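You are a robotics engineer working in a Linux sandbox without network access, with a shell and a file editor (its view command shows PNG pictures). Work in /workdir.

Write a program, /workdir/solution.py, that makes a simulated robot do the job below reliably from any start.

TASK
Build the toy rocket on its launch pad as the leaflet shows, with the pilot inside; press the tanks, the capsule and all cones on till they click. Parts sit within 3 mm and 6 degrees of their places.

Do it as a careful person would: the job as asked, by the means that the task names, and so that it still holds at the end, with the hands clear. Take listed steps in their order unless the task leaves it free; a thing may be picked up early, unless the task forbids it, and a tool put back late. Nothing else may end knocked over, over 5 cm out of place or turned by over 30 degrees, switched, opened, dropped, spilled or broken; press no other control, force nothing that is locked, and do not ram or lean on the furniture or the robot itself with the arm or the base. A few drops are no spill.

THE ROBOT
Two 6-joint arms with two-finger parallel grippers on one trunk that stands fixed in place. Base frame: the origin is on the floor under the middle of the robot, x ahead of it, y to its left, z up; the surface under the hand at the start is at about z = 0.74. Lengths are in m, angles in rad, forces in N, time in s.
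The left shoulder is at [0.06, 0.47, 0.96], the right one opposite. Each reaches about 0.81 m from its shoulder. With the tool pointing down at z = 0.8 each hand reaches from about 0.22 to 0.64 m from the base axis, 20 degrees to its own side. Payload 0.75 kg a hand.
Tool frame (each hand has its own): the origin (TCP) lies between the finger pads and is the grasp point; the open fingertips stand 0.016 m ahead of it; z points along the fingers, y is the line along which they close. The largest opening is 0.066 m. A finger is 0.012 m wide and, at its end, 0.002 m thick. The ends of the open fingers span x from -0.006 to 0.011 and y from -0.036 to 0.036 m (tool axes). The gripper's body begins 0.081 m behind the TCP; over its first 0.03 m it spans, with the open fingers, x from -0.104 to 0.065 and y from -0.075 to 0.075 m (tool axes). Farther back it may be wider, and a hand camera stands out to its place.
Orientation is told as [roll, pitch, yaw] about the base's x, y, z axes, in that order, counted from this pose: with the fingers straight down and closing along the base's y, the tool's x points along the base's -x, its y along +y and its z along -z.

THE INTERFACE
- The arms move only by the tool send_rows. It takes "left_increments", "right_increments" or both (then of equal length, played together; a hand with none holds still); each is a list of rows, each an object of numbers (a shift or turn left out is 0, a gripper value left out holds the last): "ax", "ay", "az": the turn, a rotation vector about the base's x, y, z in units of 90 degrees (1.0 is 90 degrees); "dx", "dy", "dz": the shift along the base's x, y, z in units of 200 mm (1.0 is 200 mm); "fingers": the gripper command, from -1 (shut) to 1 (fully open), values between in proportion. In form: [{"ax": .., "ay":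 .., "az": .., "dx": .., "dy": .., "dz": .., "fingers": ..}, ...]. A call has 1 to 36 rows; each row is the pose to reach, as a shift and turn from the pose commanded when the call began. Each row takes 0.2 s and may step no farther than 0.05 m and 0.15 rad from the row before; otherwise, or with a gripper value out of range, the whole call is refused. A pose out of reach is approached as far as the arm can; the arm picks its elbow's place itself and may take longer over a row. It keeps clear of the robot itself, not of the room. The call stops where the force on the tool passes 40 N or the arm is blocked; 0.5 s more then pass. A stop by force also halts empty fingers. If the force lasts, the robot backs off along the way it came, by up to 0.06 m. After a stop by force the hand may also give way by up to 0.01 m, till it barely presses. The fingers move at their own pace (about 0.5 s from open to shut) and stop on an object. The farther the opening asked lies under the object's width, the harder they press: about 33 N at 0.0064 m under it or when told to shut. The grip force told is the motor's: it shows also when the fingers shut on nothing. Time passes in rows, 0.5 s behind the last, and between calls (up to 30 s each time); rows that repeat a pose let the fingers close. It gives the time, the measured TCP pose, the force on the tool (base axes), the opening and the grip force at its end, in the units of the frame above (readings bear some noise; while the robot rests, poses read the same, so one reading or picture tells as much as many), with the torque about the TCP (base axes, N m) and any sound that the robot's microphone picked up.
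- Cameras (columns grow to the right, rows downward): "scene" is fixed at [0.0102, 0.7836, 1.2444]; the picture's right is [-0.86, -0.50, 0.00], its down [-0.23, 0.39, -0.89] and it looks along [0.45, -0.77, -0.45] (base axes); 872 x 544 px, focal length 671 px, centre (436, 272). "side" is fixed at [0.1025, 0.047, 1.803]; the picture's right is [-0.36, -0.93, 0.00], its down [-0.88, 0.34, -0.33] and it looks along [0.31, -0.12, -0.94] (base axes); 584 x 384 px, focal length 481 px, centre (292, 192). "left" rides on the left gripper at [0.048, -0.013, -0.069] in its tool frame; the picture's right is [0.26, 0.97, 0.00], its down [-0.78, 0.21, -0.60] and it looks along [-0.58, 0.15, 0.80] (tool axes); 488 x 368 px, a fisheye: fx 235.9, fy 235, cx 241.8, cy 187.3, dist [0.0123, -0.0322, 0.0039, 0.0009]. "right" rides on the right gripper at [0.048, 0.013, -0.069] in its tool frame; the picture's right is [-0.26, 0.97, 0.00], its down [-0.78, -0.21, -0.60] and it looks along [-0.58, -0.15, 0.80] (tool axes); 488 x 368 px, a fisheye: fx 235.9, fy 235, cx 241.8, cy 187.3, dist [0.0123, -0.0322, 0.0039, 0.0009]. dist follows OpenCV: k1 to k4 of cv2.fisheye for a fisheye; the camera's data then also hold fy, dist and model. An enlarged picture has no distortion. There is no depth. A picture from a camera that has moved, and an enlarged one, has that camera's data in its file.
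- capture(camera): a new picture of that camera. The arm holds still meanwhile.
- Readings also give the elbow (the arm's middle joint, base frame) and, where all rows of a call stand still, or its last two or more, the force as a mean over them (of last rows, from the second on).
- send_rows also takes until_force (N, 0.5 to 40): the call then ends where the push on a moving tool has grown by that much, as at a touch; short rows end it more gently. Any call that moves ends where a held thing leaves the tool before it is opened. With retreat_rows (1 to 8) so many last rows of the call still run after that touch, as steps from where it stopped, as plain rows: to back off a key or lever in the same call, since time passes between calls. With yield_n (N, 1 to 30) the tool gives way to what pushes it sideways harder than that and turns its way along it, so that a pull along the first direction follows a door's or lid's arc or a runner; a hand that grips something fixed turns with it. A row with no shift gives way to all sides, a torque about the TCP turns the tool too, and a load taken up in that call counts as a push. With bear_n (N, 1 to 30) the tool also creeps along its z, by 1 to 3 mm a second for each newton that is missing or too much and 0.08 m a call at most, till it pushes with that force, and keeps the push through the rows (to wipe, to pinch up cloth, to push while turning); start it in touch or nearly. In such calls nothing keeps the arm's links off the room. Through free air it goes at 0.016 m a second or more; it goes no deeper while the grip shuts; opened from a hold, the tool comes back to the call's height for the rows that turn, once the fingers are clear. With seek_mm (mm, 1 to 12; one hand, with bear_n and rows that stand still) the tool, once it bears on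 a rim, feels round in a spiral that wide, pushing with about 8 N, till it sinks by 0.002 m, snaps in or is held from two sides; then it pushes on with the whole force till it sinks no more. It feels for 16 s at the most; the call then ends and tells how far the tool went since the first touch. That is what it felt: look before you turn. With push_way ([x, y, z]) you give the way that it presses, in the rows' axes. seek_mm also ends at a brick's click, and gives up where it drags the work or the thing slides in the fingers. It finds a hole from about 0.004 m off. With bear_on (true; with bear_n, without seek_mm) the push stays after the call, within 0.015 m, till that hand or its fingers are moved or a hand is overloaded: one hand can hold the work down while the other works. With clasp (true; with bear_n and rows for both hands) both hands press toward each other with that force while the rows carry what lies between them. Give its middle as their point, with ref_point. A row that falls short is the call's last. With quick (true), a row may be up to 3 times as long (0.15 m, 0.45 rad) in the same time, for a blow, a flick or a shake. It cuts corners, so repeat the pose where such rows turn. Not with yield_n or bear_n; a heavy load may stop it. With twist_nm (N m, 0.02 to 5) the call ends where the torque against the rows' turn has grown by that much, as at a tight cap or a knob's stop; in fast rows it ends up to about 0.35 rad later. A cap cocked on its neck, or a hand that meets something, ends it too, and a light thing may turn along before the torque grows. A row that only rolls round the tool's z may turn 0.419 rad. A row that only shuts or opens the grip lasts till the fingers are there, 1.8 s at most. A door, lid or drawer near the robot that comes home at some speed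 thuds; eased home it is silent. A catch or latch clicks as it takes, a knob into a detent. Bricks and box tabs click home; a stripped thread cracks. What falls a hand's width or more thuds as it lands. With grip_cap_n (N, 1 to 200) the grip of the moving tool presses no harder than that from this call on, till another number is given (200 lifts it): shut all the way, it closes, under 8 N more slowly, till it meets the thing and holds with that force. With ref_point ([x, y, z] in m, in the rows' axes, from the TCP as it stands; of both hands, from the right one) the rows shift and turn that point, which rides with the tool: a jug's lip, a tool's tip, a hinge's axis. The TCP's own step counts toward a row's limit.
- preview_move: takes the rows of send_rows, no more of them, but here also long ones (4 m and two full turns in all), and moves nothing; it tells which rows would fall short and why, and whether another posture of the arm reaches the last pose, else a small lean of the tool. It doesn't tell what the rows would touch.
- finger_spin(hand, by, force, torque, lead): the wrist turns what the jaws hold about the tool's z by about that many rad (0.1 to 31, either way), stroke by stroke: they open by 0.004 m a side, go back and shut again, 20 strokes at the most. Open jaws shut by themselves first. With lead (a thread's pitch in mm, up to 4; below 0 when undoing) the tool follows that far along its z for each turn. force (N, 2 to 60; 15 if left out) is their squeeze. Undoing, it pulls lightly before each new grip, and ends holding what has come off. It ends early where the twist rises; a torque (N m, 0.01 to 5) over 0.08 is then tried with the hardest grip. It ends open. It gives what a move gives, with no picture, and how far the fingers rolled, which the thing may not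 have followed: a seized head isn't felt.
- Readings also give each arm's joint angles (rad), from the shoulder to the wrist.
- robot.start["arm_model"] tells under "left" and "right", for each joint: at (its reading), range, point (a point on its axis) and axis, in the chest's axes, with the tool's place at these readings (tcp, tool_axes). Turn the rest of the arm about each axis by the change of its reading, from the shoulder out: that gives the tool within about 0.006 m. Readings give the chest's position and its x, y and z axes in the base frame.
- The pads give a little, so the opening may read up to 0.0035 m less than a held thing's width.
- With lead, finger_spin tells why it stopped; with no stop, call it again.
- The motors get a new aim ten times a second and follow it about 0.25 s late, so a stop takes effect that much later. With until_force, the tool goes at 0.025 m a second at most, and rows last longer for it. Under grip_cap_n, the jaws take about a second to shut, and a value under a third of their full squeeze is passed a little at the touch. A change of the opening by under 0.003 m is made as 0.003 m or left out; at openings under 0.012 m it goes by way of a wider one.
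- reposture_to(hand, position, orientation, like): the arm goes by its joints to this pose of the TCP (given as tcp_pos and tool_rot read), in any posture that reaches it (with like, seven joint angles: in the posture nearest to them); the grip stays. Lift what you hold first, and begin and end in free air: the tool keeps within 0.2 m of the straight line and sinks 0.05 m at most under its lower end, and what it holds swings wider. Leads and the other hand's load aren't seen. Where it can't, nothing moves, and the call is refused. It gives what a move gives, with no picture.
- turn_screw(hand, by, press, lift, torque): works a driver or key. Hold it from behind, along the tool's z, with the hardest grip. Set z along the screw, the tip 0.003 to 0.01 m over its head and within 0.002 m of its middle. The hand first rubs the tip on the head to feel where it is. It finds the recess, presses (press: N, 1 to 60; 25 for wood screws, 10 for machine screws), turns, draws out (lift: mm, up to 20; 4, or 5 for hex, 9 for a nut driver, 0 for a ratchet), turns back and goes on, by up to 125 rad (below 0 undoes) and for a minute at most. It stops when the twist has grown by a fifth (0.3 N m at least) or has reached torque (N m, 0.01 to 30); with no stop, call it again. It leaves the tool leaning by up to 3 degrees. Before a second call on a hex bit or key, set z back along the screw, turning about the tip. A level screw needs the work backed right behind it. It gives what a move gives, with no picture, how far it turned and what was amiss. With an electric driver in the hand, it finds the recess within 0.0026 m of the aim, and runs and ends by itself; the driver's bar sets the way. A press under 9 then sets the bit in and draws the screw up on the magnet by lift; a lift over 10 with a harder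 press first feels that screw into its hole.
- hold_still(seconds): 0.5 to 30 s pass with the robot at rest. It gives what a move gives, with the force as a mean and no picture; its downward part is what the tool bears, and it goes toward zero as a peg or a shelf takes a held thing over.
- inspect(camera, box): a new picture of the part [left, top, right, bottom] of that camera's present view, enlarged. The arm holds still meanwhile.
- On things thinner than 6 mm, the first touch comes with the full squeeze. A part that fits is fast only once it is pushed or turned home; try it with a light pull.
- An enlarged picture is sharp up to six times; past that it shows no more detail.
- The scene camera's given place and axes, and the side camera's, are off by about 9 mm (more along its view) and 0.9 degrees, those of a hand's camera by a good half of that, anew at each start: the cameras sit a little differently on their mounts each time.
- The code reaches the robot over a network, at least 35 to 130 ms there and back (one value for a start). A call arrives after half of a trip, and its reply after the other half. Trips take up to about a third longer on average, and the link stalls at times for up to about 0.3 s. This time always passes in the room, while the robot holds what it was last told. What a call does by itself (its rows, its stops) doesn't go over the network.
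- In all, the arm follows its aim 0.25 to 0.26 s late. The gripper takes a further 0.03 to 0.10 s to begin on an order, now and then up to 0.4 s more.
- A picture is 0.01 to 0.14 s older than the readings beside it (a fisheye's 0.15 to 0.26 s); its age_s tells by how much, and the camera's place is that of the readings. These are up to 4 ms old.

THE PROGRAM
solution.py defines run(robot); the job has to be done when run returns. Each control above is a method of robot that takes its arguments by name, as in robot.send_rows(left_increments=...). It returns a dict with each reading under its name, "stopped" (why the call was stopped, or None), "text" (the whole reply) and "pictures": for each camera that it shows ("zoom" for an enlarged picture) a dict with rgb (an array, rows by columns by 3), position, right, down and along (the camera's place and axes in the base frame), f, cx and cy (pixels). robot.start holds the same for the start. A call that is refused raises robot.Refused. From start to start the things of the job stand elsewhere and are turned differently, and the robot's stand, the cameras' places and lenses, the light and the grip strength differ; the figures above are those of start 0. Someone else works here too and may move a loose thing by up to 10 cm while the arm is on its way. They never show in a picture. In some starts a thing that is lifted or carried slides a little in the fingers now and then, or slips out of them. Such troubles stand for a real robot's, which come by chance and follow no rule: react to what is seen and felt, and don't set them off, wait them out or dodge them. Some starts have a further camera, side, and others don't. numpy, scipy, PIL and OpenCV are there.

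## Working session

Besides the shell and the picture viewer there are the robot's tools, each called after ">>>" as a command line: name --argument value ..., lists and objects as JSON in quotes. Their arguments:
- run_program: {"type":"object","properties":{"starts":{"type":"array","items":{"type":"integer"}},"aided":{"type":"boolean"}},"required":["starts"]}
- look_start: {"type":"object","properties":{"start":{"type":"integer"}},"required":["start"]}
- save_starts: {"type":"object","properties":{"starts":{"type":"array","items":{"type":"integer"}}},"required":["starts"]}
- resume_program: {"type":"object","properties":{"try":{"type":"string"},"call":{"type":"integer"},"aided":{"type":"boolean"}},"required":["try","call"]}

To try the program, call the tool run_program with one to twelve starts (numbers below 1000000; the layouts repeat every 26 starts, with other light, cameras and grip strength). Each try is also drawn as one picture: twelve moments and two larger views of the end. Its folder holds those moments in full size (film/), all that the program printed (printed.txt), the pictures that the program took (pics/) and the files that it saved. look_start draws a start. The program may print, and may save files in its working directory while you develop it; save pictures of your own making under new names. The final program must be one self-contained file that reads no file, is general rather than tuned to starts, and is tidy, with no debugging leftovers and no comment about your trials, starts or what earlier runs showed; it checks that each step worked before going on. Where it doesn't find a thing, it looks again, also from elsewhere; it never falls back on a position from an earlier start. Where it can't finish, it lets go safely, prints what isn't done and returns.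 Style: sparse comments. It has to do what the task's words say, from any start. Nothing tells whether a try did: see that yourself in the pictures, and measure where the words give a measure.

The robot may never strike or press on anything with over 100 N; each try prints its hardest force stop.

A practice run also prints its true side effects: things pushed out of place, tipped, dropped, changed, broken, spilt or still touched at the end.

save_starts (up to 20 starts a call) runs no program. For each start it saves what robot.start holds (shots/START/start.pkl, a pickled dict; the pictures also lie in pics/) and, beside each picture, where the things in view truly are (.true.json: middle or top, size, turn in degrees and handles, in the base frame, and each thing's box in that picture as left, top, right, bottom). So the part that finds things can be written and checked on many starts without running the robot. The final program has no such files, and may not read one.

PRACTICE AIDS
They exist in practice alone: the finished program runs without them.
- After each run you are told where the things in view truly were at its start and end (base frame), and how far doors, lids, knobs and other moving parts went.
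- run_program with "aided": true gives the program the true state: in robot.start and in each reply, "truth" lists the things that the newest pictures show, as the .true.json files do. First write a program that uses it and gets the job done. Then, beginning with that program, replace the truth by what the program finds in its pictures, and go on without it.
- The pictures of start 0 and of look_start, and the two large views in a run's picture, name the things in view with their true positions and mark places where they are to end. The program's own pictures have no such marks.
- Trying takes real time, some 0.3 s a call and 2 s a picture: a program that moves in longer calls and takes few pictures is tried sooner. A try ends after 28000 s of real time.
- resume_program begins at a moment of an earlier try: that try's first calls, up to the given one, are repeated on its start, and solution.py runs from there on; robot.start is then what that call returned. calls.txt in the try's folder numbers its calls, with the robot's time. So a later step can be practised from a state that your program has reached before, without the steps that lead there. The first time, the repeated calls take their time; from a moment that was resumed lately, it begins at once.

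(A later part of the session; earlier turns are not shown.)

```bash
cd /workdir; ls; wc -l src/*.py dev/*.py; cat src/a_geom.py src/b_shapes.py
```

```text
__pycache__
dev
last.sh
mont.py
ov.py
pics
runs
shots
solution.py
src
start0
t_reach.py
t_top.py
truth.py
v
   108 src/a_geom.py
   186 src/b_shapes.py
    81 src/c_models.py
   225 src/d_vision.py
   282 src/e_arm.py
   175 src/f_search.py
   137 src/g_plan.py
   461 src/h_job.py
    72 dev/dbg.py
    70 dev/kin.py
    20 dev/main.py
    10 dev/main_tour.py
   100 dev/pmodels.py
    25 dev/t_bench.py
    17 dev/t_bench2.py
    27 dev/t_bench3.py
    23 dev/t_cal.py
    15 dev/t_chk.py
    13 dev/t_err.py
    15 dev/t_fin.py
    32 dev/t_fin2.py
    34 dev/t_fing.py
    12 dev/t_fing2.py
     7 dev/t_kin.py
    16 dev/t_mos.py
    23 dev/t_mos2.py
    22 dev/t_pad.py
    27 dev/t_search.py
    27 dev/t_shape.py
     5 dev/t_spot.py
    18 dev/t_stiff.py
    18 dev/t_tip.py
    15 dev/t_top2.py
    14 dev/t_x.py
    18 dev/vis.py
    15 dev/wrap.py
  2365 total
import itertools

import cv2
import numpy as np
from scipy.optimize import least_squares
from scipy.spatial import ConvexHull
from scipy.spatial.transform import Rotation

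MM = 0.001
UP = np.array([0.0, 0.0, 1.0])
DEG = np.pi / 180


def rot(v):
    return cv2.Rodrigues(np.asarray(v, float).reshape(3, 1))[0]


def rvec(R):
    return Rotation.from_matrix(R).as_rotvec()


def pose(R=None, p=(0, 0, 0)):
    T = np.eye(4)
    if R is not None:
        T[:3, :3] = R
    T[:3, 3] = p
    return T


def upright(p, yaw=0.0):
    return pose(rot([0, 0, yaw]), p)


def spun(yaw):
    return upright((0, 0, 0), yaw)


def raised(T, height):
    """T moved along its own z."""
    return T @ pose(None, height * UP)


def inv(T):
    return pose(T[:3, :3].T, -T[:3, :3].T @ T[:3, 3])


def apply(T, P):
    return np.asarray(P, float) @ T[:3, :3].T + T[:3, 3]


def shifted(T, d):
    return pose(T[:3, :3], T[:3, 3] + d)


def nudged(T, x):
    """T moved by x[:3] and turned by x[3:] about its own origin, in the outer frame's axes."""
    return pose(rot(x[3:]) @ T[:3, :3], T[:3, 3] + x[:3])


def turned(T, turn, point):
    """T turned by an outer rotation vector about a point of its own."""
    return pose(rot(turn) @ T[:3, :3], apply(T, point)) @ pose(None, -np.asarray(point))


def gap(A, B):
    """The nudge that takes B to A."""
    return np.r_[A[:3, 3] - B[:3, 3], rvec(A[:3, :3] @ B[:3, :3].T)]


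def norm(v):
    return float(np.linalg.norm(v))


def unit(v):
    v = np.asarray(v, float)
    return v / (np.linalg.norm(v, axis=-1, keepdims=True) + 1e-12)


def ortho(M):
    u, _, v = np.linalg.svd(M)
    return u @ v


def wrap(a, period=2 * np.pi):
    return (a + period / 2) % period - period / 2


def heading(v):
    return float(np.arctan2(v[1], v[0]))


def level(a):
    return np.array([np.cos(a), np.sin(a), 0.0])


def swing(a, b):
    """The least turn that takes direction a to direction b."""
    c = np.cross(a, b)
    return rot(unit(c) * np.arctan2(norm(c), np.dot(a, b)))


def lean(T):
    return float(np.arccos(np.clip(T[2, 2], -1, 1)))


def cross_matrix(v):
    return np.array([[0, -v[2], v[1]], [v[2], 0, -v[0]], [-v[1], v[0], 0]])


# ---------------------------------------------------------------- solids (given in mm)

NOTHING, YELLOW, ORANGE, RED, BLUE, GREEN, WHITE, GREY, BLACK, WOOD, FINGER = range(11)


def along_lines(A, B, step):
    """Evenly spaced points on the lines from A to B, with their directions."""
    if not len(A):
        return np.zeros((0, 3)), np.zeros((0, 3))
    n = np.maximum(1, np.round(np.linalg.norm(B - A, axis=1) / step)).astype(int)
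    i = np.repeat(np.arange(len(A)), n)
    s = (np.arange(n.sum()) - np.repeat(np.cumsum(n) - n, n) + 0.5) / n[i]
    return A[i] + (B - A)[i] * s[:, None], unit(B - A)[i]


class Lathe:
    """A turned solid. Each (r, z, colour) starts a band; the outline runs up the outside."""

    def __init__(self, outline, at=(0, 0)):
        self.at = np.array([at[0], at[1], 0]) * MM
        rz = np.array([p[:2] for p in outline], float) * MM
        self.a, self.b = rz[:-1], rz[1:]
        self.colour = np.array([p[2] for p in outline[:-1]])
        d = unit(self.b - self.a)
        self.normal = np.c_[d[:, 1], -d[:, 0]]
        sharp = ((d[:-1] * d[1:]).sum(1) < np.cos(24 * DEG)) | (self.colour[:-1] != self.colour[1:])
        rims = np.r_[True, sharp, True] & (rz[:, 0] > 0.3 * MM)
        self.rims = rz[rims]
        self.corners = np.array([[r * np.cos(a), r * np.sin(a), z] for r, z in rz
                                 for a in np.arange(12) * np.pi / 6]) + self.at

    def cast(self, eye, rays):
        o = eye - self.at
        (r0, z0), (r1, z1) = self.a.T, self.b.T
        dx, dy, dz = rays.T[:, :, None]
        flat = np.abs(z1 - z0) < 1e-7
        k = (r1 - r0) / np.where(flat, 1, z1 - z0)
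        ro = r0 + k * (o[2] - z0)
        A = dx * dx + dy * dy - (k * dz) ** 2
        B = o[0] * dx + o[1] * dy - ro * k * dz
        C = o[0] ** 2 + o[1] ** 2 - ro ** 2
        with np.errstate(all="ignore"):
            t = (-B - np.sign(z1 - z0) * np.sqrt(B * B - A * C)) / A
            z = o[2] + t * dz
            good = (z - z0) * (z - z1) <= 0
            t = np.where(flat, (z0 - o[2]) / dz, t)
            r = np.hypot(o[0] + t * dx, o[1] + t * dy)
            good = np.where(flat, (r - r0) * (r - r1) <= 0, good) & (t > 0)
        t = np.where(good, t, np.inf)
        return t.min(1), self.colour[t.argmin(1)]

    def edges(self, eye, step):
        o = eye - self.at
        P, D = [], []
        for r, z in self.rims:
            n = max(8, int(round(2 * np.pi * r / step)))
            a = (np.arange(n) + 0.5) * 2 * np.pi / n
            P.append(np.c_[r * np.cos(a), r * np.sin(a), np.full(n, z)])
            D.append(np.c_[-np.sin(a), np.cos(a), np.zeros(n)])
        nr, nz = self.normal.T
        with np.errstate(all="ignore"):
            c = (nr * self.a[:, 0] + nz * (self.a[:, 1] - o[2])) / (nr * np.hypot(o[0], o[1]))
        grazed = (nr > 0.05) & (np.abs(c) < 1)
        for side in (-1, 1):
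            a = heading(o) + side * np.arccos(c[grazed])
            A, B = (np.c_[e[grazed, 0] * np.cos(a), e[grazed, 0] * np.sin(a), e[grazed, 1]]
                    for e in (self.a, self.b))
            p, d = along_lines(A, B, step)
            P.append(p)
            D.append(d)
        return np.vstack(P) + self.at, np.vstack(D)


class Hull:
    """A convex solid."""

    def __init__(self, points, colour):
        self.corners = np.array(points, float) * MM
        self.colour = colour
        hull = ConvexHull(self.corners)
        eq = hull.equations
        self.planes = eq[np.unique(eq.round(6) + 0.0, axis=0, return_index=True)[1]]
        lines = sorted((tuple(sorted(np.delete(hull.simplices[i], k))), i, j)
                       for i, near in enumerate(hull.neighbors) for k, j in enumerate(near)
                       if i < j and eq[i, :3] @ eq[j, :3] < 0.9999)
        self.lines = np.array([l[0] for l in lines])
        self.faces = eq[[l[1:] for l in lines], :]

    def cast(self, eye, rays):
        rate = rays @ self.planes[:, :3].T
        with np.errstate(all="ignore"):
            t = -(self.planes[:, :3] @ eye + self.planes[:, 3]) / rate
        near = np.where(rate < 0, t, -np.inf).max(1)
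        far = np.where(rate >= 0, t, np.inf).min(1)
        return np.where((near < far) & (far > 0), np.maximum(near, 1e-4), np.inf), np.full(len(rays), self.colour)

    def edges(self, eye, step):
        front = self.faces[..., :3] @ eye + self.faces[..., 3] > 0
        sharp = (self.faces[:, 0, :3] * self.faces[:, 1, :3]).sum(1) < np.cos(24 * DEG)
        lines = self.lines[(front[:, 0] != front[:, 1]) | (front[:, 0] & sharp)]
        return along_lines(self.corners[lines[:, 0]], self.corners[lines[:, 1]], step)


class Plate:
    """Closed outlines (outer and holes) drawn out from z0 to z1."""

    def __init__(self, loops, z0, z1, colour):
        loops = [np.array(l, float) * MM for l in loops]
        self.a = np.vstack(loops)
        self.b = np.vstack([np.roll(l, -1, 0) for l in loops])
        self.before = np.vstack([np.roll(l, 1, 0) for l in loops])
        self.z = np.array([z0, z1]) * MM
        self.colour = colour
        self.corners = np.vstack([np.c_[self.a, np.full(len(self.a), z)] for z in self.z])

    def cast(self, eye, rays):
        e, w = self.b - self.a, self.a - eye[:2]
        dx, dy, dz = rays.T[:, :, None]
        with np.errstate(all="ignore"):
            det = dx * e[:, 1] - dy * e[:, 0]
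            t = (w[:, 0] * e[:, 1] - w[:, 1] * e[:, 0]) / det
            s = (w[:, 0] * dy - w[:, 1] * dx) / det
            crossed = (s >= 0) & (s < 1)
            z = eye[2] + t * dz
            wall = np.where(crossed & (t > 0) & (z >= self.z[0]) & (z <= self.z[1]), t, np.inf).min(1)
            cap = (self.z[int(eye[2] > self.z.mean())] - eye[2]) / dz
        inside = ((crossed & (t > cap)).sum(1) % 2 == 1) & (cap[:, 0] > 0)
        return np.minimum(wall, np.where(inside, cap[:, 0], np.inf)), np.full(len(rays), self.colour)

    def edges(self, eye, step):
        u, v, w = unit(self.a - self.before), unit(self.b - self.a), self.a - eye[:2]
        grazed = (u[:, 0] * w[:, 1] - u[:, 1] * w[:, 0]) * (v[:, 0] * w[:, 1] - v[:, 1] * w[:, 0]) < 0
        posts = self.a[grazed | ((u * v).sum(1) < np.cos(35 * DEG))]

        def at(P, z):
            return np.c_[P, np.full(len(P), z)]

        z0, z1 = self.z
        return along_lines(np.vstack([at(self.a, z0), at(self.a, z1), at(posts, z0)]),
                           np.vstack([at(self.b, z0), at(self.b, z1), at(posts, z1)]), step)


class Placed:
    """A whole shape at a pose, as one solid of a larger shape."""

    def __init__(self, shape, T):
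        self.shape, self.T, self.back = shape, T, inv(T)
        self.corners = apply(T, shape.corners)

    def cast(self, eye, rays):
        return self.shape.cast(apply(self.back, eye), rays @ self.T[:3, :3])

    def edges(self, eye, step):
        P, D = self.shape.edges(apply(self.back, eye), step)
        return apply(self.T, P), D @ self.T[:3, :3].T


class Shape:
    def __init__(self, *solids):
        self.solids = solids
        self.balls = []
        for s in solids:
            middle = (s.corners.min(0) + s.corners.max(0)) / 2
            self.balls.append((middle, 1.05 * np.linalg.norm(s.corners - middle, axis=1).max()))
        corners = np.vstack([s.corners for s in solids])
        self.corners = corners[ConvexHull(corners).vertices]
        self.middle = (corners.min(0) + corners.max(0)) / 2
        self.radius = np.linalg.norm(corners - self.middle, axis=1).max()

    def cast(self, eye, rays):
        """Distance and colour of the first hit along each unit ray."""
        depth, colour = np.full(len(rays), np.inf), np.zeros(len(rays), int)
        for solid, (middle, radius) in zip(self.solids, self.balls):
            to = middle - eye
            i = np.flatnonzero(to @ to - (rays @ to) ** 2 < radius ** 2)
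            if len(i):
                t, c = solid.cast(eye, rays[i])
                nearer = t < depth[i]
                depth[i[nearer]], colour[i[nearer]] = t[nearer], c[nearer]
        return depth, colour

    def edges(self, eye, step):
        P, D = zip(*(s.edges(eye, step) for s in self.solids))
        return np.vstack(P), np.vstack(D)
```

```bash
cd /workdir; cat src/c_models.py src/d_vision.py
```

```text
# ---------------------------------------------------------------- the kit and the gripper

def stud(r, z0, z1, colour, bevel=1.5):
    return [(r, z0, colour), (r, z1 - bevel, colour), (r - bevel, z1, colour), (0, z1, colour)]


def square(half, z):
    return [(x * half, y * half, z) for x in (-1, 1) for y in (-1, 1)]


def arc(r, a0, a1, n, x=0.0):
    return [(x + r * np.cos(a), r * np.sin(a)) for a in np.linspace(a0, a1, n)]


def ogive(r, top, tip):
    curve = [(tip + (r - tip) * (1 - 0.48 * s - 0.52 * s ** 3.1), 10 + (top - 10) * s, RED)
             for s in np.linspace(0, 1, 8)]
    return Shape(Lathe([(0, 0, RED), (r, 0, RED), *curve, (0, top, RED)]))


def slotted_drum():
    a = np.arcsin(2.35 / 26)
    slot = [(21.4, -2.35), (21.4, -4.7), (16.5, -4.7), (16.5, 4.7), (21.4, 4.7), (21.4, 2.35)]
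    quarter = np.array(slot + arc(26, a, np.pi / 2 - a, 9))
    return np.vstack([quarter @ rot([0, 0, (k + 0.5) * np.pi / 2])[:2, :2].T for k in range(4)])


def yoke_outline():
    half = arc(13, -np.pi / 2, np.pi / 2, 11, 41) + arc(26, np.pi / 6, 5 * np.pi / 6, 14)
    holes = [arc(r, 0, 2 * np.pi, n, x)[:-1] for r, n, x in ((11.5, 21, 0), (6.6, 15, -41), (6.6, 15, 41))]
    return [half + [(-x, -y) for x, y in half], *holes]


def slab(outline, half, colour):
    return Hull([(x, y, z) for x, z in outline for y in (-half, half)], colour)


SHAPES = {
    "pad": Shape(Hull([(x, y, z) for x, y in arc(80, np.pi / 6, 11 * np.pi / 6, 6) for z in (6, 16)], YELLOW),
                 Lathe([(11, 16, GREY), (11, 36, GREY), (0, 36, GREY)]),
                 Hull(square(8, 36) + square(8, 54) + square(6.5, 57), GREY),
                 *[Lathe(stud(5, 16, 30, GREY), (x, 0)) for x in (-41, 41)]),
    "bell": Shape(Lathe([(12.5, 0, BLACK), (22, 0, BLACK), (17, 11, BLACK), (17, 20, BLACK), (12.5, 20, BLACK),
                         (12.5, 0, BLACK)])),
    "tail": Shape(Plate([slotted_drum()], 0, 44, WHITE), Lathe(stud(11, 44, 54, WHITE))),
    "fin": Shape(Hull([(x, y, z) for x in (0, 4) for y in (-4.4, 4.4) for z in (24.5, 62)]
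                      + [(x, y, 22) for x in (1.2, 2.8) for y in (-2.4, 2.4)], RED),
                 slab([(3.5, 27), (3.5, 62), (10, 62), (10, 27)], 2, RED),
                 slab([(9.99, 62), (43, 24), (43, 0), (33, 0), (9.99, 27)], 2, RED)),
    "fuel": Shape(Lathe([(0, 0, ORANGE), (26, 0, ORANGE), (26, 40, ORANGE), *stud(11, 40, 56, ORANGE)])),
    "booster": Shape(Lathe([(0, 0, WHITE), (13, 0, WHITE), (13, 10, BLACK), (13, 16, WHITE), (13, 84, RED),
                            (13, 96, WHITE), (13, 104, WHITE), *stud(6, 104, 119, WHITE)])),
    "yoke": Shape(Plate(yoke_outline(), 0, 6, BLACK)),
    "cone": ogive(13, 30.5, 1.4),
    "oxygen": Shape(Lathe([(0, 0, WHITE), (26, 0, WHITE), (26, 12, BLUE), (26, 20, WHITE), (26, 32, WHITE),
                           *stud(11, 32, 42, WHITE)])),
    "adapter": Shape(Lathe([(0, 0, BLACK), (26, 0, BLACK), (26, 11, BLACK), (19, 20, BLACK),
                            *stud(11, 20, 30, BLACK)])),
    "capsule": Shape(Lathe([(0, 0, BLUE), (19, 0, BLUE), (19, 15, WHITE), (19, 21, BLUE), (19, 26, BLUE),
                            (12, 26, BLUE), (12, 34, BLUE), (11, 35, BLUE), (9, 35, BLUE), (9, 13, BLUE),
                            (0, 13, BLUE)])),
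    "pilot": Shape(Lathe([(0, 0, GREEN), (7.4, 0, GREEN), (7.4, 17, GREEN), (4, 21, GREEN), (7.4, 24, YELLOW),
                          (7.4, 28, GREEN), (3.9, 32, GREEN), (0, 32, GREEN)])),
    "nose": ogive(19, 43, 1.7),
}


def fingers(width):
    """The two fingers in the tool's frame at this opening."""
    solids = []
    for side in (-1, 1):
        def solid(outline):
            return Hull([(x, side * (width / MM / 2 + y), z) for x, z in outline
                         for y in (-0.33 + 0.094 * (16 - z), min(0.18 + 0.428 * (16 - z), 25))], FINGER)

        solids += [solid([(-2, 16), (8.8, 16), (20.6, -42), (23.5, -56), (-26.2, -56), (-21.5, -42)]),
                   solid([(20, -40), (27, -45), (27, -51), (8, -58)]),
                   solid([(-12.6, -56.5), (23.8, -56.5), (23.8, -81), (-12.6, -81)])]
    return Shape(*solids)

# ---------------------------------------------------------------- pictures and model fitting

def ramp(x, lo, hi):
    return np.clip((x - lo) / (hi - lo), 0, 1)


def colour_maps(rgb):
    """For each colour of the kit, how well each pixel agrees with it (0 to 1)."""
    top, low = rgb.max(2), rgb.min(2)
    sat = (top - low) / (top + 10)
    hue = cv2.cvtColor(rgb, cv2.COLOR_RGB2HSV)[..., 0]

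    def tint(middle, half, soft, least):
        return ramp(np.abs(wrap(hue - middle, 360)), half + soft, half) * ramp(sat, least - 0.15, least)

    pale = ramp(sat, 0.42, 0.25)
    black = np.maximum(ramp(top, 45, 25), ramp(top, 130, 60) * pale)
    return np.stack([np.ones_like(top), tint(50, 9, 6, 0.35), tint(18, 8, 6, 0.62), tint(0, 10, 7, 0.5),
                     tint(225, 20, 15, 0.42), tint(135, 30, 15, 0.42), pale * ramp(top, 35, 70),
                     pale * ramp(top, 235, 200), black, tint(30, 8, 7, 0.35) * ramp(sat, 0.85, 0.7), black], 2)


class View:
    """A picture with its lens. Poses handed to it are in the camera's frame."""

    def __init__(self, picture, gain=1.0):
        self.picture = picture
        self.rgb = cv2.GaussianBlur(picture["rgb"].astype(np.float32), (0, 0), 0.7) * np.float32(gain)
        self.size = np.array(self.rgb.shape[1::-1])
        self.f = np.array([picture["f"], picture.get("fy", picture["f"])])
        self.centre = np.array([picture["cx"], picture["cy"]]) - 0.5
        self.dist = picture.get("dist")
        self.colours = (255 * colour_maps(self.rgb)).astype(np.uint8)
        self.told = pose(ortho(np.array([picture[k] for k in ("right", "down", "along")]).T), picture["position"])

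    def bend(self, t):
        return t * np.polyval(np.r_[self.dist[::-1], 1], t * t)

    def project(self, P):
        if self.dist is None:
            return P[:, :2] / np.maximum(P[:, 2:], 1e-4) * self.f + self.centre
        r = np.hypot(P[:, 0], P[:, 1]) + 1e-12
        return P[:, :2] * (self.bend(np.minimum(np.arctan2(r, P[:, 2]), 1.6)) / r)[:, None] * self.f + self.centre

    def rays(self, uv):
        xy = (np.asarray(uv, float) - self.centre) / self.f
        if self.dist is None:
            return unit(np.c_[xy, np.ones(len(xy))])
        r = np.linalg.norm(xy, axis=1) + 1e-12
        table = np.linspace(0, 1.6, 400)
        t = np.interp(r, self.bend(table), table)
        return np.c_[xy * (np.sin(t) / r)[:, None], np.cos(t)]

    def inside(self, uv, margin=0):
        good = ((uv >= margin) & (uv <= self.size - 1 - margin)).all(-1)
        if self.dist is not None:
            good &= np.linalg.norm(uv - self.centre, axis=-1) < 1.02 * self.f[0] - margin
        return good

    def sample(self, uv):
        uv = uv.astype(np.float32)
        return cv2.remap(self.rgb, uv[..., 0], uv[..., 1], cv2.INTER_LINEAR, borderMode=cv2.BORDER_REPLICATE)

    def agrees(self, uv, colour):
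        u, v = np.moveaxis(np.clip(np.round(uv), 0, self.size - 1).astype(int), -1, 0)
        return self.colours[v, u, colour] / 255

    def tint(self, colour):
        return self.colours[..., colour] / np.float32(255)


def cast(bodies, rays):
    """Distance, colour and number of the first of the (shape, pose) bodies on each ray."""
    depth, colour, which = np.full(len(rays), np.inf), np.zeros(len(rays), int), np.full(len(rays), -1)
    for k, (shape, T) in enumerate(bodies):
        t, c = shape.cast(-T[:3, 3] @ T[:3, :3], rays @ T[:3, :3])
        nearer = t < depth
        depth[nearer], colour[nearer], which[nearer] = t[nearer], c[nearer], k
    return depth, colour, which


class Outline:
    """The edge points of a body that a view should show, with the colours on their two sides."""

    def __init__(self, view, shape, T, others=(), pixels=7.0):
        self.view = view
        middle = apply(T, shape.middle)
        near = view.project(np.array([middle, middle + norm(middle) * 0.01 * unit(np.cross(middle, [0, 1, 0.1]))]))
        self.scale = max(norm(near[1] - near[0]), 0.5) / (norm(middle) * 0.01)
        self.step = max(pixels / self.scale, shape.radius / 70)
        P, D = shape.edges(-T[:3, 3] @ T[:3, :3], self.step)
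        X = apply(T, P)
        uv = view.project(X)
        tangent = view.project(X + 1e-5 * D @ T[:3, :3].T) - uv
        i = np.flatnonzero(view.inside(uv, 4) & (X[:, 2] > 0.005)
                           & (np.linalg.norm(tangent, axis=1) > 0.25e-5 * self.scale))
        normal = unit(tangent[i])[:, ::-1] * [1, -1]
        rays = view.rays(np.vstack([uv[i] + s * normal for s in (-0.3, 0.3, -2.5, 2.5)]))
        depth, colour, which = (a.reshape(4, -1) for a in cast([(shape, T), *others], rays))
        behind = depth[:2] - np.linalg.norm(X[i], axis=1)
        slack = 0.25 * MM + 1.2 / self.scale
        seen = behind.max(0) > -slack
        self.rim = (which[0] == 0) != (which[1] == 0)
        seen &= ~((colour[2:] == FINGER).any(0) & (colour[2:] == BLACK).any(0))
        self.index = i[seen]
        self.points, self.uv, self.normal = P[self.index], uv[self.index], normal[seen]
        self.sides, self.rim = colour[2:, seen], self.rim[seen]
        self.strong = (self.sides[0] != self.sides[1])
        self.weight = np.where(self.strong, 1.0, 0.4)

    def scan(self, reach):
        """For each point and each whole offset along its normal: edge strength and likeness."""
        view = self.view
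        s = np.arange(-reach - 3, reach + 4)
        uv = self.uv[:, None] + s[None, :, None] * self.normal[:, None]
        across = 1.5 * (self.normal[:, ::-1] * [1, -1])[:, None]
        rgb = (view.sample(uv - across) + view.sample(uv) + view.sample(uv + across)) / 3
        slope = np.linalg.norm(rgb[:, 2:] - rgb[:, :-2], axis=2)
        contrast = (slope / (rgb[:, 1:-1].mean(2) + 40))[:, 2:-2]
        fits = view.agrees(uv[:, :-6], self.sides[0][:, None]) * view.agrees(uv[:, 6:], self.sides[1][:, None])
        likeness = contrast ** 2 / (contrast ** 2 + 0.12 ** 2) * (0.1 + 0.9 * fits) * view.inside(uv[:, 3:-3], 1)
        return slope[:, 1:-1], likeness

    def candidates(self, reach):
        """The sub-pixel offsets of the edges near each point, with their likeness."""
        slope, likeness = self.scan(reach)
        a, b, c = slope[:, :-2], slope[:, 1:-1], slope[:, 2:]
        peak = (b > a) & (b >= c)
        offset = np.arange(-reach, reach + 1) + np.where(peak, 0.5 * (a - c) / np.minimum(a - 2 * b + c, -1e-6), 0)
        return offset, likeness * peak * (b / (b.max(1, keepdims=True) + 1e-6)) ** 0.3

    def offsets(self, T):
        """How far the points have moved along their normals at pose T, and the rates of that."""
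        X = apply(T, self.points)
        uv = self.view.project(X)
        rate = np.stack([((self.view.project(X + 1e-6 * e) - uv) * self.normal).sum(1) for e in np.eye(3)], 1) * 1e6
        return ((uv - self.uv) * self.normal).sum(1), np.c_[rate, np.cross(X - T[:3, 3], rate)]


def blend(offset, likeness, moved, sigma):
    """The likely edge offset from each point and how much to trust it."""
    d = offset - moved[:, None]
    w = likeness * np.exp(-0.5 * (d / sigma) ** 2)
    total = w.sum(1)
    return (w * d).sum(1) / (total + 1e-9), total / (total + 0.15)


def spread(T, shift, tilt, spin, axis=None):
    """The stiffness of a belief in pose T: its uncertainty in place, across its axis and about it."""
    axis = T[:3, 2] if axis is None else axis
    K = np.zeros((6, 6))
    K[:3, :3] = np.eye(3) / shift ** 2
    K[3:, 3:] = np.eye(3) / tilt ** 2 + np.outer(axis, axis) * (spin ** -2 - tilt ** -2)
    return K


class Fit:
    """A body's pose refined against its edges in views (view, frame to camera, other bodies)."""

    def __init__(self, shape, T, views, belief, stiffness, reaches=(16, 8, 4, 3)):
        self.info = stiffness
        for reach in reaches:
            sets = []
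            for view, C, others in views:
                line = Outline(view, shape, C @ T, [(s, C @ P) for s, P in others], 7.0 if reach > 4 else 5.0)
                if len(line.points) >= 5:
                    sets.append((line, C, *line.candidates(reach)))
            for sigma in np.geomspace(reach * 0.5, max(0.7, reach * 0.15), 5):
                H, g = stiffness.copy(), stiffness @ gap(belief, T)
                for line, C, offset, likeness in sets:
                    moved, J = line.offsets(C @ T)
                    J = np.c_[J[:, :3] @ C[:3, :3], J[:, 3:] @ C[:3, :3]]
                    error, trust = blend(offset, likeness, moved, sigma)
                    w = trust * line.weight / (1.5 * sigma) ** 2
                    H += J.T @ (J * w[:, None])
                    g += J.T @ (w * error)
                T = nudged(T, np.linalg.solve(H, g))
                self.info = H
        self.T = T
        self.points = np.vstack([np.zeros((0, 3))] + [s[0].points for s in sets])
        self.weight = np.concatenate([[]] + [s[0].weight for s in sets])
        self.trust = np.concatenate([[]] + [blend(offset, likeness, line.offsets(C @ T)[0], 1.0)[1]
                                            for line, C, offset, likeness in sets])
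        self.count, self.score = self.weight.sum(), self.share(self.weight > 0)

    def share(self, chosen):
        """How well the chosen edge points are borne out by the pictures."""
        return float(self.weight[chosen] @ self.trust[chosen] / max(self.weight[chosen].sum(), 10))


def best_shifts(view, shape, T, others, reach, count=1):
    """The turns of the line of sight, within reach (rad), at which a body best fits the picture."""
    line = Outline(view, shape, T, others)
    if line.strong.sum() < 8:
        return []
    middle = apply(T, shape.middle)
    pixels = reach * norm(middle) * line.scale
    size = shape.radius * line.scale
    cell = max(1.0, min(size / 25, 6.0), pixels / 45)
    small = cv2.resize(view.rgb, None, fx=1 / cell, fy=1 / cell, interpolation=cv2.INTER_AREA)
    tints = np.dstack([cv2.resize(view.tint(k), small.shape[1::-1], interpolation=cv2.INTER_AREA)
                       for k in range(view.colours.shape[2])])
    n = int(np.ceil(pixels / cell))
    m = n + 5
    small = np.pad(small, ((m, m), (m, m), (0, 0)), "edge")
    tints = np.pad(tints, ((m, m), (m, m), (0, 0)), constant_values=0.5)
    total = np.zeros((2 * n + 1, 2 * n + 1), np.float32)
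    chosen = np.flatnonzero(line.strong)
    for i in chosen[::len(chosen) // 150 + 1]:
        ends = np.round((line.uv[i] + 0.5) / cell - 0.5 + np.outer([-1.6, 1.6], line.normal[i])).astype(int) + m
        a, b = (np.s_[v - n:v + n + 1, u - n:u + n + 1] for u, v in ends)
        contrast = np.linalg.norm(small[a] - small[b], axis=2) / ((small[a] + small[b]).mean(2) / 2 + 40)
        fits = tints[a][..., line.sides[0, i]] * tints[b][..., line.sides[1, i]]
        total += contrast / (contrast + 0.25) * (0.1 + 0.9 * fits)
    y, x = np.mgrid[-n:n + 1, -n:n + 1]
    total = cv2.GaussianBlur(total, (0, 0), 0.8) * (1 - 0.15 * (x * x + y * y) / n ** 2)
    found = []
    for _ in range(count):
        v, u = np.unravel_index(total.argmax(), total.shape)
        uv = view.project(middle[None]) + cell * np.array([u - n, v - n])
        found.append(swing(unit(middle), view.rays(uv)[0]))
        total[np.hypot(x + n - u, y + n - v) < max(3, 0.2 * size / cell)] = 0
    return found
```

```bash
cd /workdir; cat src/e_arm.py
```

```text
# ---------------------------------------------------------------- the arms

TABLE = 0.74
OPEN = 0.066
FLAW_SIZE = np.r_[[0.04] * 6, [0.006] * 3, [0.007] * 3, [0.01] * 7]
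STIFFNESS = np.array([250, 255, 250, 35, 100, 8])
FINGERTIP = np.array([0.003, 0.0, 0.012])
USUAL_FLAWS = np.r_[np.zeros(12), 0.0, 0.02, 0.01, -0.015, -0.008, 0.0, 0.005]


class Trouble(Exception):
    """A step did not go as planned and may be tried again."""


def about_z(a):
    c, s = np.cos(a), np.sin(a)
    return np.array([[c, -s, 0], [s, c, 0], [0, 0, 1]])


def about_y(a):
    c, s = np.cos(a), np.sin(a)
    return np.array([[c, 0, s], [0, 1, 0], [-s, 0, c]])


def pointing(p, tilt, yaw):
    """The tool at p, its fingers swung out from straight down by tilt, toward yaw."""
    return pose(about_z(yaw) @ about_y(np.pi - tilt), p)


class Chain:
    """The nominal kinematics of an arm: shoulder, elbow and a spherical wrist."""

    def __init__(self, start, side):
        model = start["arm_model"][side]
        point = np.array(model["point"])
        self.shoulder = point[1] + np.round(start["chest position"], 2)
        upper = point[3] - point[1]
        self.upper, self.fore, self.hand = norm(upper), norm(point[5] - point[3]), norm(model["tcp"] - point[5])
        self.crook = np.arctan2(upper @ np.cross(model["axis"][1], UP), upper[2]) - model["at"][1]
        self.limits = np.delete(model["range"], 2, 0)
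        self.stretch = 0.98 * (self.upper + self.fore)

    def forward(self, q):
        base = about_z(q[0])
        fore = base @ about_y(q[1] + q[2])
        R = fore @ about_z(q[3]) @ about_y(q[4]) @ about_z(q[5])
        elbow = self.shoulder + self.upper * (base @ about_y(q[1] + self.crook))[:, 2]
        return pose(R, elbow + self.fore * fore[:, 2] + self.hand * R[:, 2])

    def inverse(self, T):
        """The joints for pose T; a wrist out of reach is drawn in toward the shoulder."""
        w = T[:3, 3] - self.hand * T[:3, 2] - self.shoulder
        out = min(np.hypot(w[0], w[1]), np.sqrt(max(self.stretch ** 2 - w[2] ** 2, 0.01)))
        d, pitch = np.hypot(out, w[2]), np.arctan2(out, w[2])
        a, b = (np.arccos(np.clip((u * u + d * d - v * v) / (2 * u * d), -1, 1))
                for u, v in ((self.upper, self.fore), (self.fore, self.upper)))
        M = (about_z(heading(w)) @ about_y(pitch + b)).T @ T[:3, :3]
        return np.array([heading(w), pitch - a - self.crook, a + b + self.crook, np.arctan2(M[1, 2], M[0, 2]),
                         np.arccos(np.clip(M[2, 2], -1, 1)), np.arctan2(M[2, 1], -M[2, 0])])

    def axes(self, q):
        """The joints' axes and a point on each."""
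        base = about_z(q[0])
        fore = base @ about_y(q[1] + q[2])
        roll = fore @ about_z(q[3])
        elbow = self.shoulder + self.upper * (base @ about_y(q[1] + self.crook))[:, 2]
        wrist = elbow + self.fore * fore[:, 2]
        return (np.array([UP, base[:, 1], base[:, 1], fore[:, 2], roll[:, 1], (roll @ about_y(q[4]))[:, 2]]),
                np.array([self.shoulder, self.shoulder, elbow, wrist, wrist, wrist]))

    def bent(self, q, flaws):
        """How far the true joints lie from their readings: offsets and sag under gravity."""
        axes = self.axes(q)[0]
        x, y, _ = axes[5]
        hand = axes @ [-y, x, 0]
        upper, fore, k = np.sin(q[1] + self.crook), np.sin(q[1] + q[2]), flaws[12:]
        return flaws[:6] + [0, k[0] * upper + k[1] * fore + k[2] * hand[1], k[3] * fore + k[4] * hand[2],
                            k[5] * hand[3], k[6] * hand[4], 0]


class Arm:
    """One arm with its camera. Poses are true ones, as far as the calibration (flaws, tip) knows."""

    def __init__(self, robot, side):
        self.robot, self.side, self.sign = robot, side, 1 if side == "left" else -1
        self.chain = Chain(robot.start, side)
        self.flaws, self.tip, self.gain = USUAL_FLAWS.copy(), np.zeros(3), 1.0
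        self.snaps, self.adrift = 0, True
        self.read(robot.start)
        self.aim, self.lag = self.q, np.array([-0.0055, -0.007, -0.004, -0.003, -0.002, -0.006])
        self.settled, self.last_lag = np.zeros(6), self.lag
        self.lens = View(robot.start["pictures"][side])
        self.mount = inv(self.chain.forward(self.q)) @ self.lens.told
        self.seen_tip = apply(inv(self.mount), FINGERTIP)

    def read(self, reply):
        R = Rotation.from_euler("xyz", reply[self.side + "_tool_rot"]).as_matrix() @ about_y(np.pi)
        self.q = self.chain.inverse(pose(R, reply[self.side + "_tcp_pos"]))
        self.width = reply[self.side + "_width"]
        self.force = np.array(reply[self.side + "_ft_force"])

    def call(self, control, **arguments):
        """Sends one call and listens for the snap of a part that clicks home."""
        try:
            reply = getattr(self.robot, control)(**arguments)
        except self.robot.Refused as refusal:
            raise Trouble(f"{control} was refused: {refusal}")
        self.snaps += sum(line.count("snap") for line in reply["text"].splitlines() if line.startswith("heard"))
        return reply

    def tool(self, q=None):
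        q = self.q if q is None else q
        return self.chain.forward(q + self.chain.bent(q, self.flaws)) @ pose(None, self.tip)

    def camera(self, q, flaws=None):
        flaws = self.flaws if flaws is None else flaws
        return self.chain.forward(q + self.chain.bent(q, flaws)) @ nudged(self.mount, flaws[6:12])

    def tip_offset(self, flaws):
        return apply(nudged(self.mount, flaws[6:12]), self.seen_tip) - FINGERTIP

    def joints(self, T):
        true = self.chain.inverse(T @ pose(None, -self.tip))
        return true - self.chain.bent(true - self.chain.bent(true, self.flaws), self.flaws)

    def play(self, qs, width=None):
        """Commands these joint readings one after the other, in as many rows as it takes."""
        steps = [self.aim]
        for q in qs:
            last = steps[-1]
            d = gap(self.chain.forward(q), self.chain.forward(last))
            n = int(max(norm(d[:3]) / 0.04, norm(d[3:]) / 0.13, np.abs(q - last).max() / 0.2)) + 1
            steps += [last + (q - last) * (i + 1) / n for i in range(n)]
        for first in range(1, len(steps), 36):
            origin, part = self.chain.forward(self.aim), steps[first:first + 36]
            moves = [gap(self.chain.forward(q), origin) / np.repeat([0.2, np.pi / 2], 3) for q in part]
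            rows = [dict(zip(("dx", "dy", "dz", "ax", "ay", "az"), map(float, m))) for m in moves]
            if width is not None:
                rows[0]["fingers"] = float(np.clip(2 * width / OPEN - 1, -1, 1))
            reply = self.call("send_rows", **{self.side + "_increments": rows})
            self.read(reply)
            self.aim = part[-1]
            self.adrift |= "out of reach" in reply["text"]
            if reply["stopped"] or norm(gap(self.chain.forward(self.aim), self.chain.forward(self.q))[:3]) > 0.06:
                self.aim, self.adrift = self.q, True
                raise Trouble(f"the {self.side} arm {reply['stopped'] or 'does not get there'}")

    def reset(self, q):
        """Goes to q by an absolute command, so that the commanded pose is known again."""
        T = self.chain.forward(q)
        angles = Rotation.from_matrix(T[:3, :3] @ about_y(np.pi)).as_euler("xyz")
        self.read(self.call("reposture_to", hand=self.side, position=T[:3, 3].tolist(), orientation=angles.tolist()))
        self.aim, self.adrift = q, False

    def route(self, poses):
        """Joints along straight lines through these poses; the wrist turns as its joints would."""
        qs = [self.aim]
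        for T in poses:
            a, b = qs[-1], self.joints(T)
            p = self.tool(a)[:3, 3]
            d = gap(self.tool(b), self.tool(a))
            n = int(max(norm(d[:3]) / 0.033, norm(d[3:]) / 0.11, np.abs(b - a).max() / 0.11)) + 1
            for s in np.arange(1, n) / n:
                between = a + s * (b - a)
                q = self.joints(pose(self.tool(between)[:3, :3], p + s * d[:3]))
                qs.append(q if np.abs(q - between).max() < 0.6 else between)
            qs += [b, b]
        return qs[1:]

    def move(self, *poses, width=None):
        self.play(self.route(poses), width)

    def grip(self, width):
        self.play([self.aim], width)

    def run_up(self, q, side=1):
        """A posture above q from which every joint comes down to q against its friction."""
        high = q + [0.014 * side, -0.042, -0.03, 0, 0, 0]
        wrist = self.chain.axes(high)[1][5]
        R = self.chain.forward(q)[:3, :3]
        d = self.chain.inverse(pose(R, wrist + self.chain.hand * R[:, 2]))[3:] - q[3:]
        down = self.chain.inverse(shifted(self.chain.forward(q), -0.01 * UP))[3:] - q[3:]
        way = np.where(np.abs(down) > 0.002, -np.sign(down), np.where(d < 0, -1, 1))
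        return np.r_[high[:3], q[3:] + way * np.maximum(way * d, 0.018)]

    def settle(self, T, via=(), side=1, width=None):
        """Comes down to T in the way that repeats best, allowing for the lag seen before."""
        q = self.joints(T)
        up = self.run_up(q, side) - q
        way = np.r_[side, 1, 1, np.sign(up[3:])]
        again = np.abs(q - self.settled).max() < 0.08
        lag = self.last_lag if again else self.lag
        aim = q + lag * way
        lead = self.route([*via, self.tool(aim + up)])
        self.play(lead + [aim + s * up for s in (0.65, 0.35, 0.12, 0, 0)], width)
        seen = (aim - self.q) * way
        self.lag = self.lag + 0.2 * np.clip(seen - self.lag, -0.006, 0.006)
        self.settled, self.last_lag = q, lag + 0.8 * np.clip(seen - lag, -0.008, 0.008)

    def creep(self, shift, rows=3):
        """Goes on from the commanded pose by a short straight way."""
        T = self.tool(self.aim)
        self.play([self.joints(shifted(T, shift * min(k / rows, 1))) for k in range(1, rows + 2)])

    def sink(self, shift):
        """Creeps on in short steps and ends early where something holds the hand back."""
        start, steps = self.tool()[:3, 3], int(norm(shift) / 0.007) + 1
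        for k in range(1, steps + 1):
            self.creep(shift / steps, 2)
            if (start + shift * k / steps - self.tool()[:3, 3]) @ unit(shift) > 0.004:
                break

    def push(self, q, point, force):
        """From the command q, which brings a held part into touch, bears on it at a point with this force."""
        axes, pivots = self.chain.axes(q)
        aim = q + np.cross(axes, point - pivots) @ force / STIFFNESS
        self.play([(self.aim + aim) / 2, aim, aim])

    def look(self, points=None, margin=10):
        """A picture, enlarged on these points if any are given. It carries the camera's pose."""
        picture = None
        if points is not None:
            uv = self.lens.project(apply(inv(self.camera(self.q)), points))
            low, high = np.maximum(uv.min(0) - margin, 0), np.minimum(uv.max(0) + margin, self.lens.size)
            if (high - low).min() > 16 and (high - low).max() < 400:
                box = [int(v) for v in (*low, *high)]
                picture = self.call("inspect", camera=self.side, box=box)["pictures"]["zoom"]
        view = View(picture or self.call("capture", camera=self.side)["pictures"][self.side], self.gain)
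        view.q = self.chain.inverse(view.told @ inv(self.mount))
        view.arm, view.width = self, self.width
        return self.placed(view)

    def placed(self, view):
        view.pose = self.camera(view.q)
        view.C = inv(view.pose)
        view.hand = (fingers(view.width), self.tool(view.q))
        return view


class Landmark:
    """The pad at one resting place, with the fits of it that the arms' cameras gave."""

    def __init__(self, T):
        self.T = upright([T[0, 3], T[1, 3], TABLE], heading(T[:3, 0]))
        self.sightings = []

    def add(self, view, found):
        R = np.kron(np.eye(2), view.C[:3, :3])
        doubt = 4 * np.linalg.inv(R @ found.info @ R.T) + np.diag(np.repeat([0.4 * MM, 0.2 * DEG], 3) ** 2)
        self.sightings.append((view.arm, view.q, view.C @ found.T, np.linalg.cholesky(np.linalg.inv(doubt)).T))

    def misses(self):
        return [norm(gap(arm.camera(q) @ seen, self.T)[:3]) for arm, q, seen, _ in self.sightings]


def calibrate(arms, marks):
    """Fits the arms' flaws and the landmarks' places to all sightings."""
    n = len(USUAL_FLAWS) * len(arms)

    def unpack(x):
        return dict(zip(arms, x[:n].reshape(len(arms), -1))), [upright([a, b, x[n]], c) for a, b, c in
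                                                               x[n + 1:].reshape(-1, 3)]

    def misfit(x):
        flaws, places = unpack(x)
        errors = [[(x[n] - TABLE) / (2 * MM)]]
        for arm in arms:
            errors += [(flaws[arm] - USUAL_FLAWS) / FLAW_SIZE, arm.tip_offset(flaws[arm]) / (1.2 * MM)]
        for mark, T in zip(marks, places):
            for arm, q, seen, weight in mark.sightings:
                e = weight @ gap(inv(arm.camera(q, flaws[arm])) @ T, seen)
                errors.append(e / (1 + e @ e / 40) ** 0.35)
        return np.concatenate(errors)

    x = np.concatenate([arm.flaws for arm in arms] + [[TABLE]] + [[*m.T[:2, 3], heading(m.T[:3, 0])] for m in marks])
    flaws, places = unpack(least_squares(misfit, x, x_scale=0.01, max_nfev=15, ftol=1e-3).x)
    for arm in arms:
        arm.flaws, arm.tip = flaws[arm], arm.tip_offset(flaws[arm])
    for mark, T in zip(marks, places):
        mark.T = T
```

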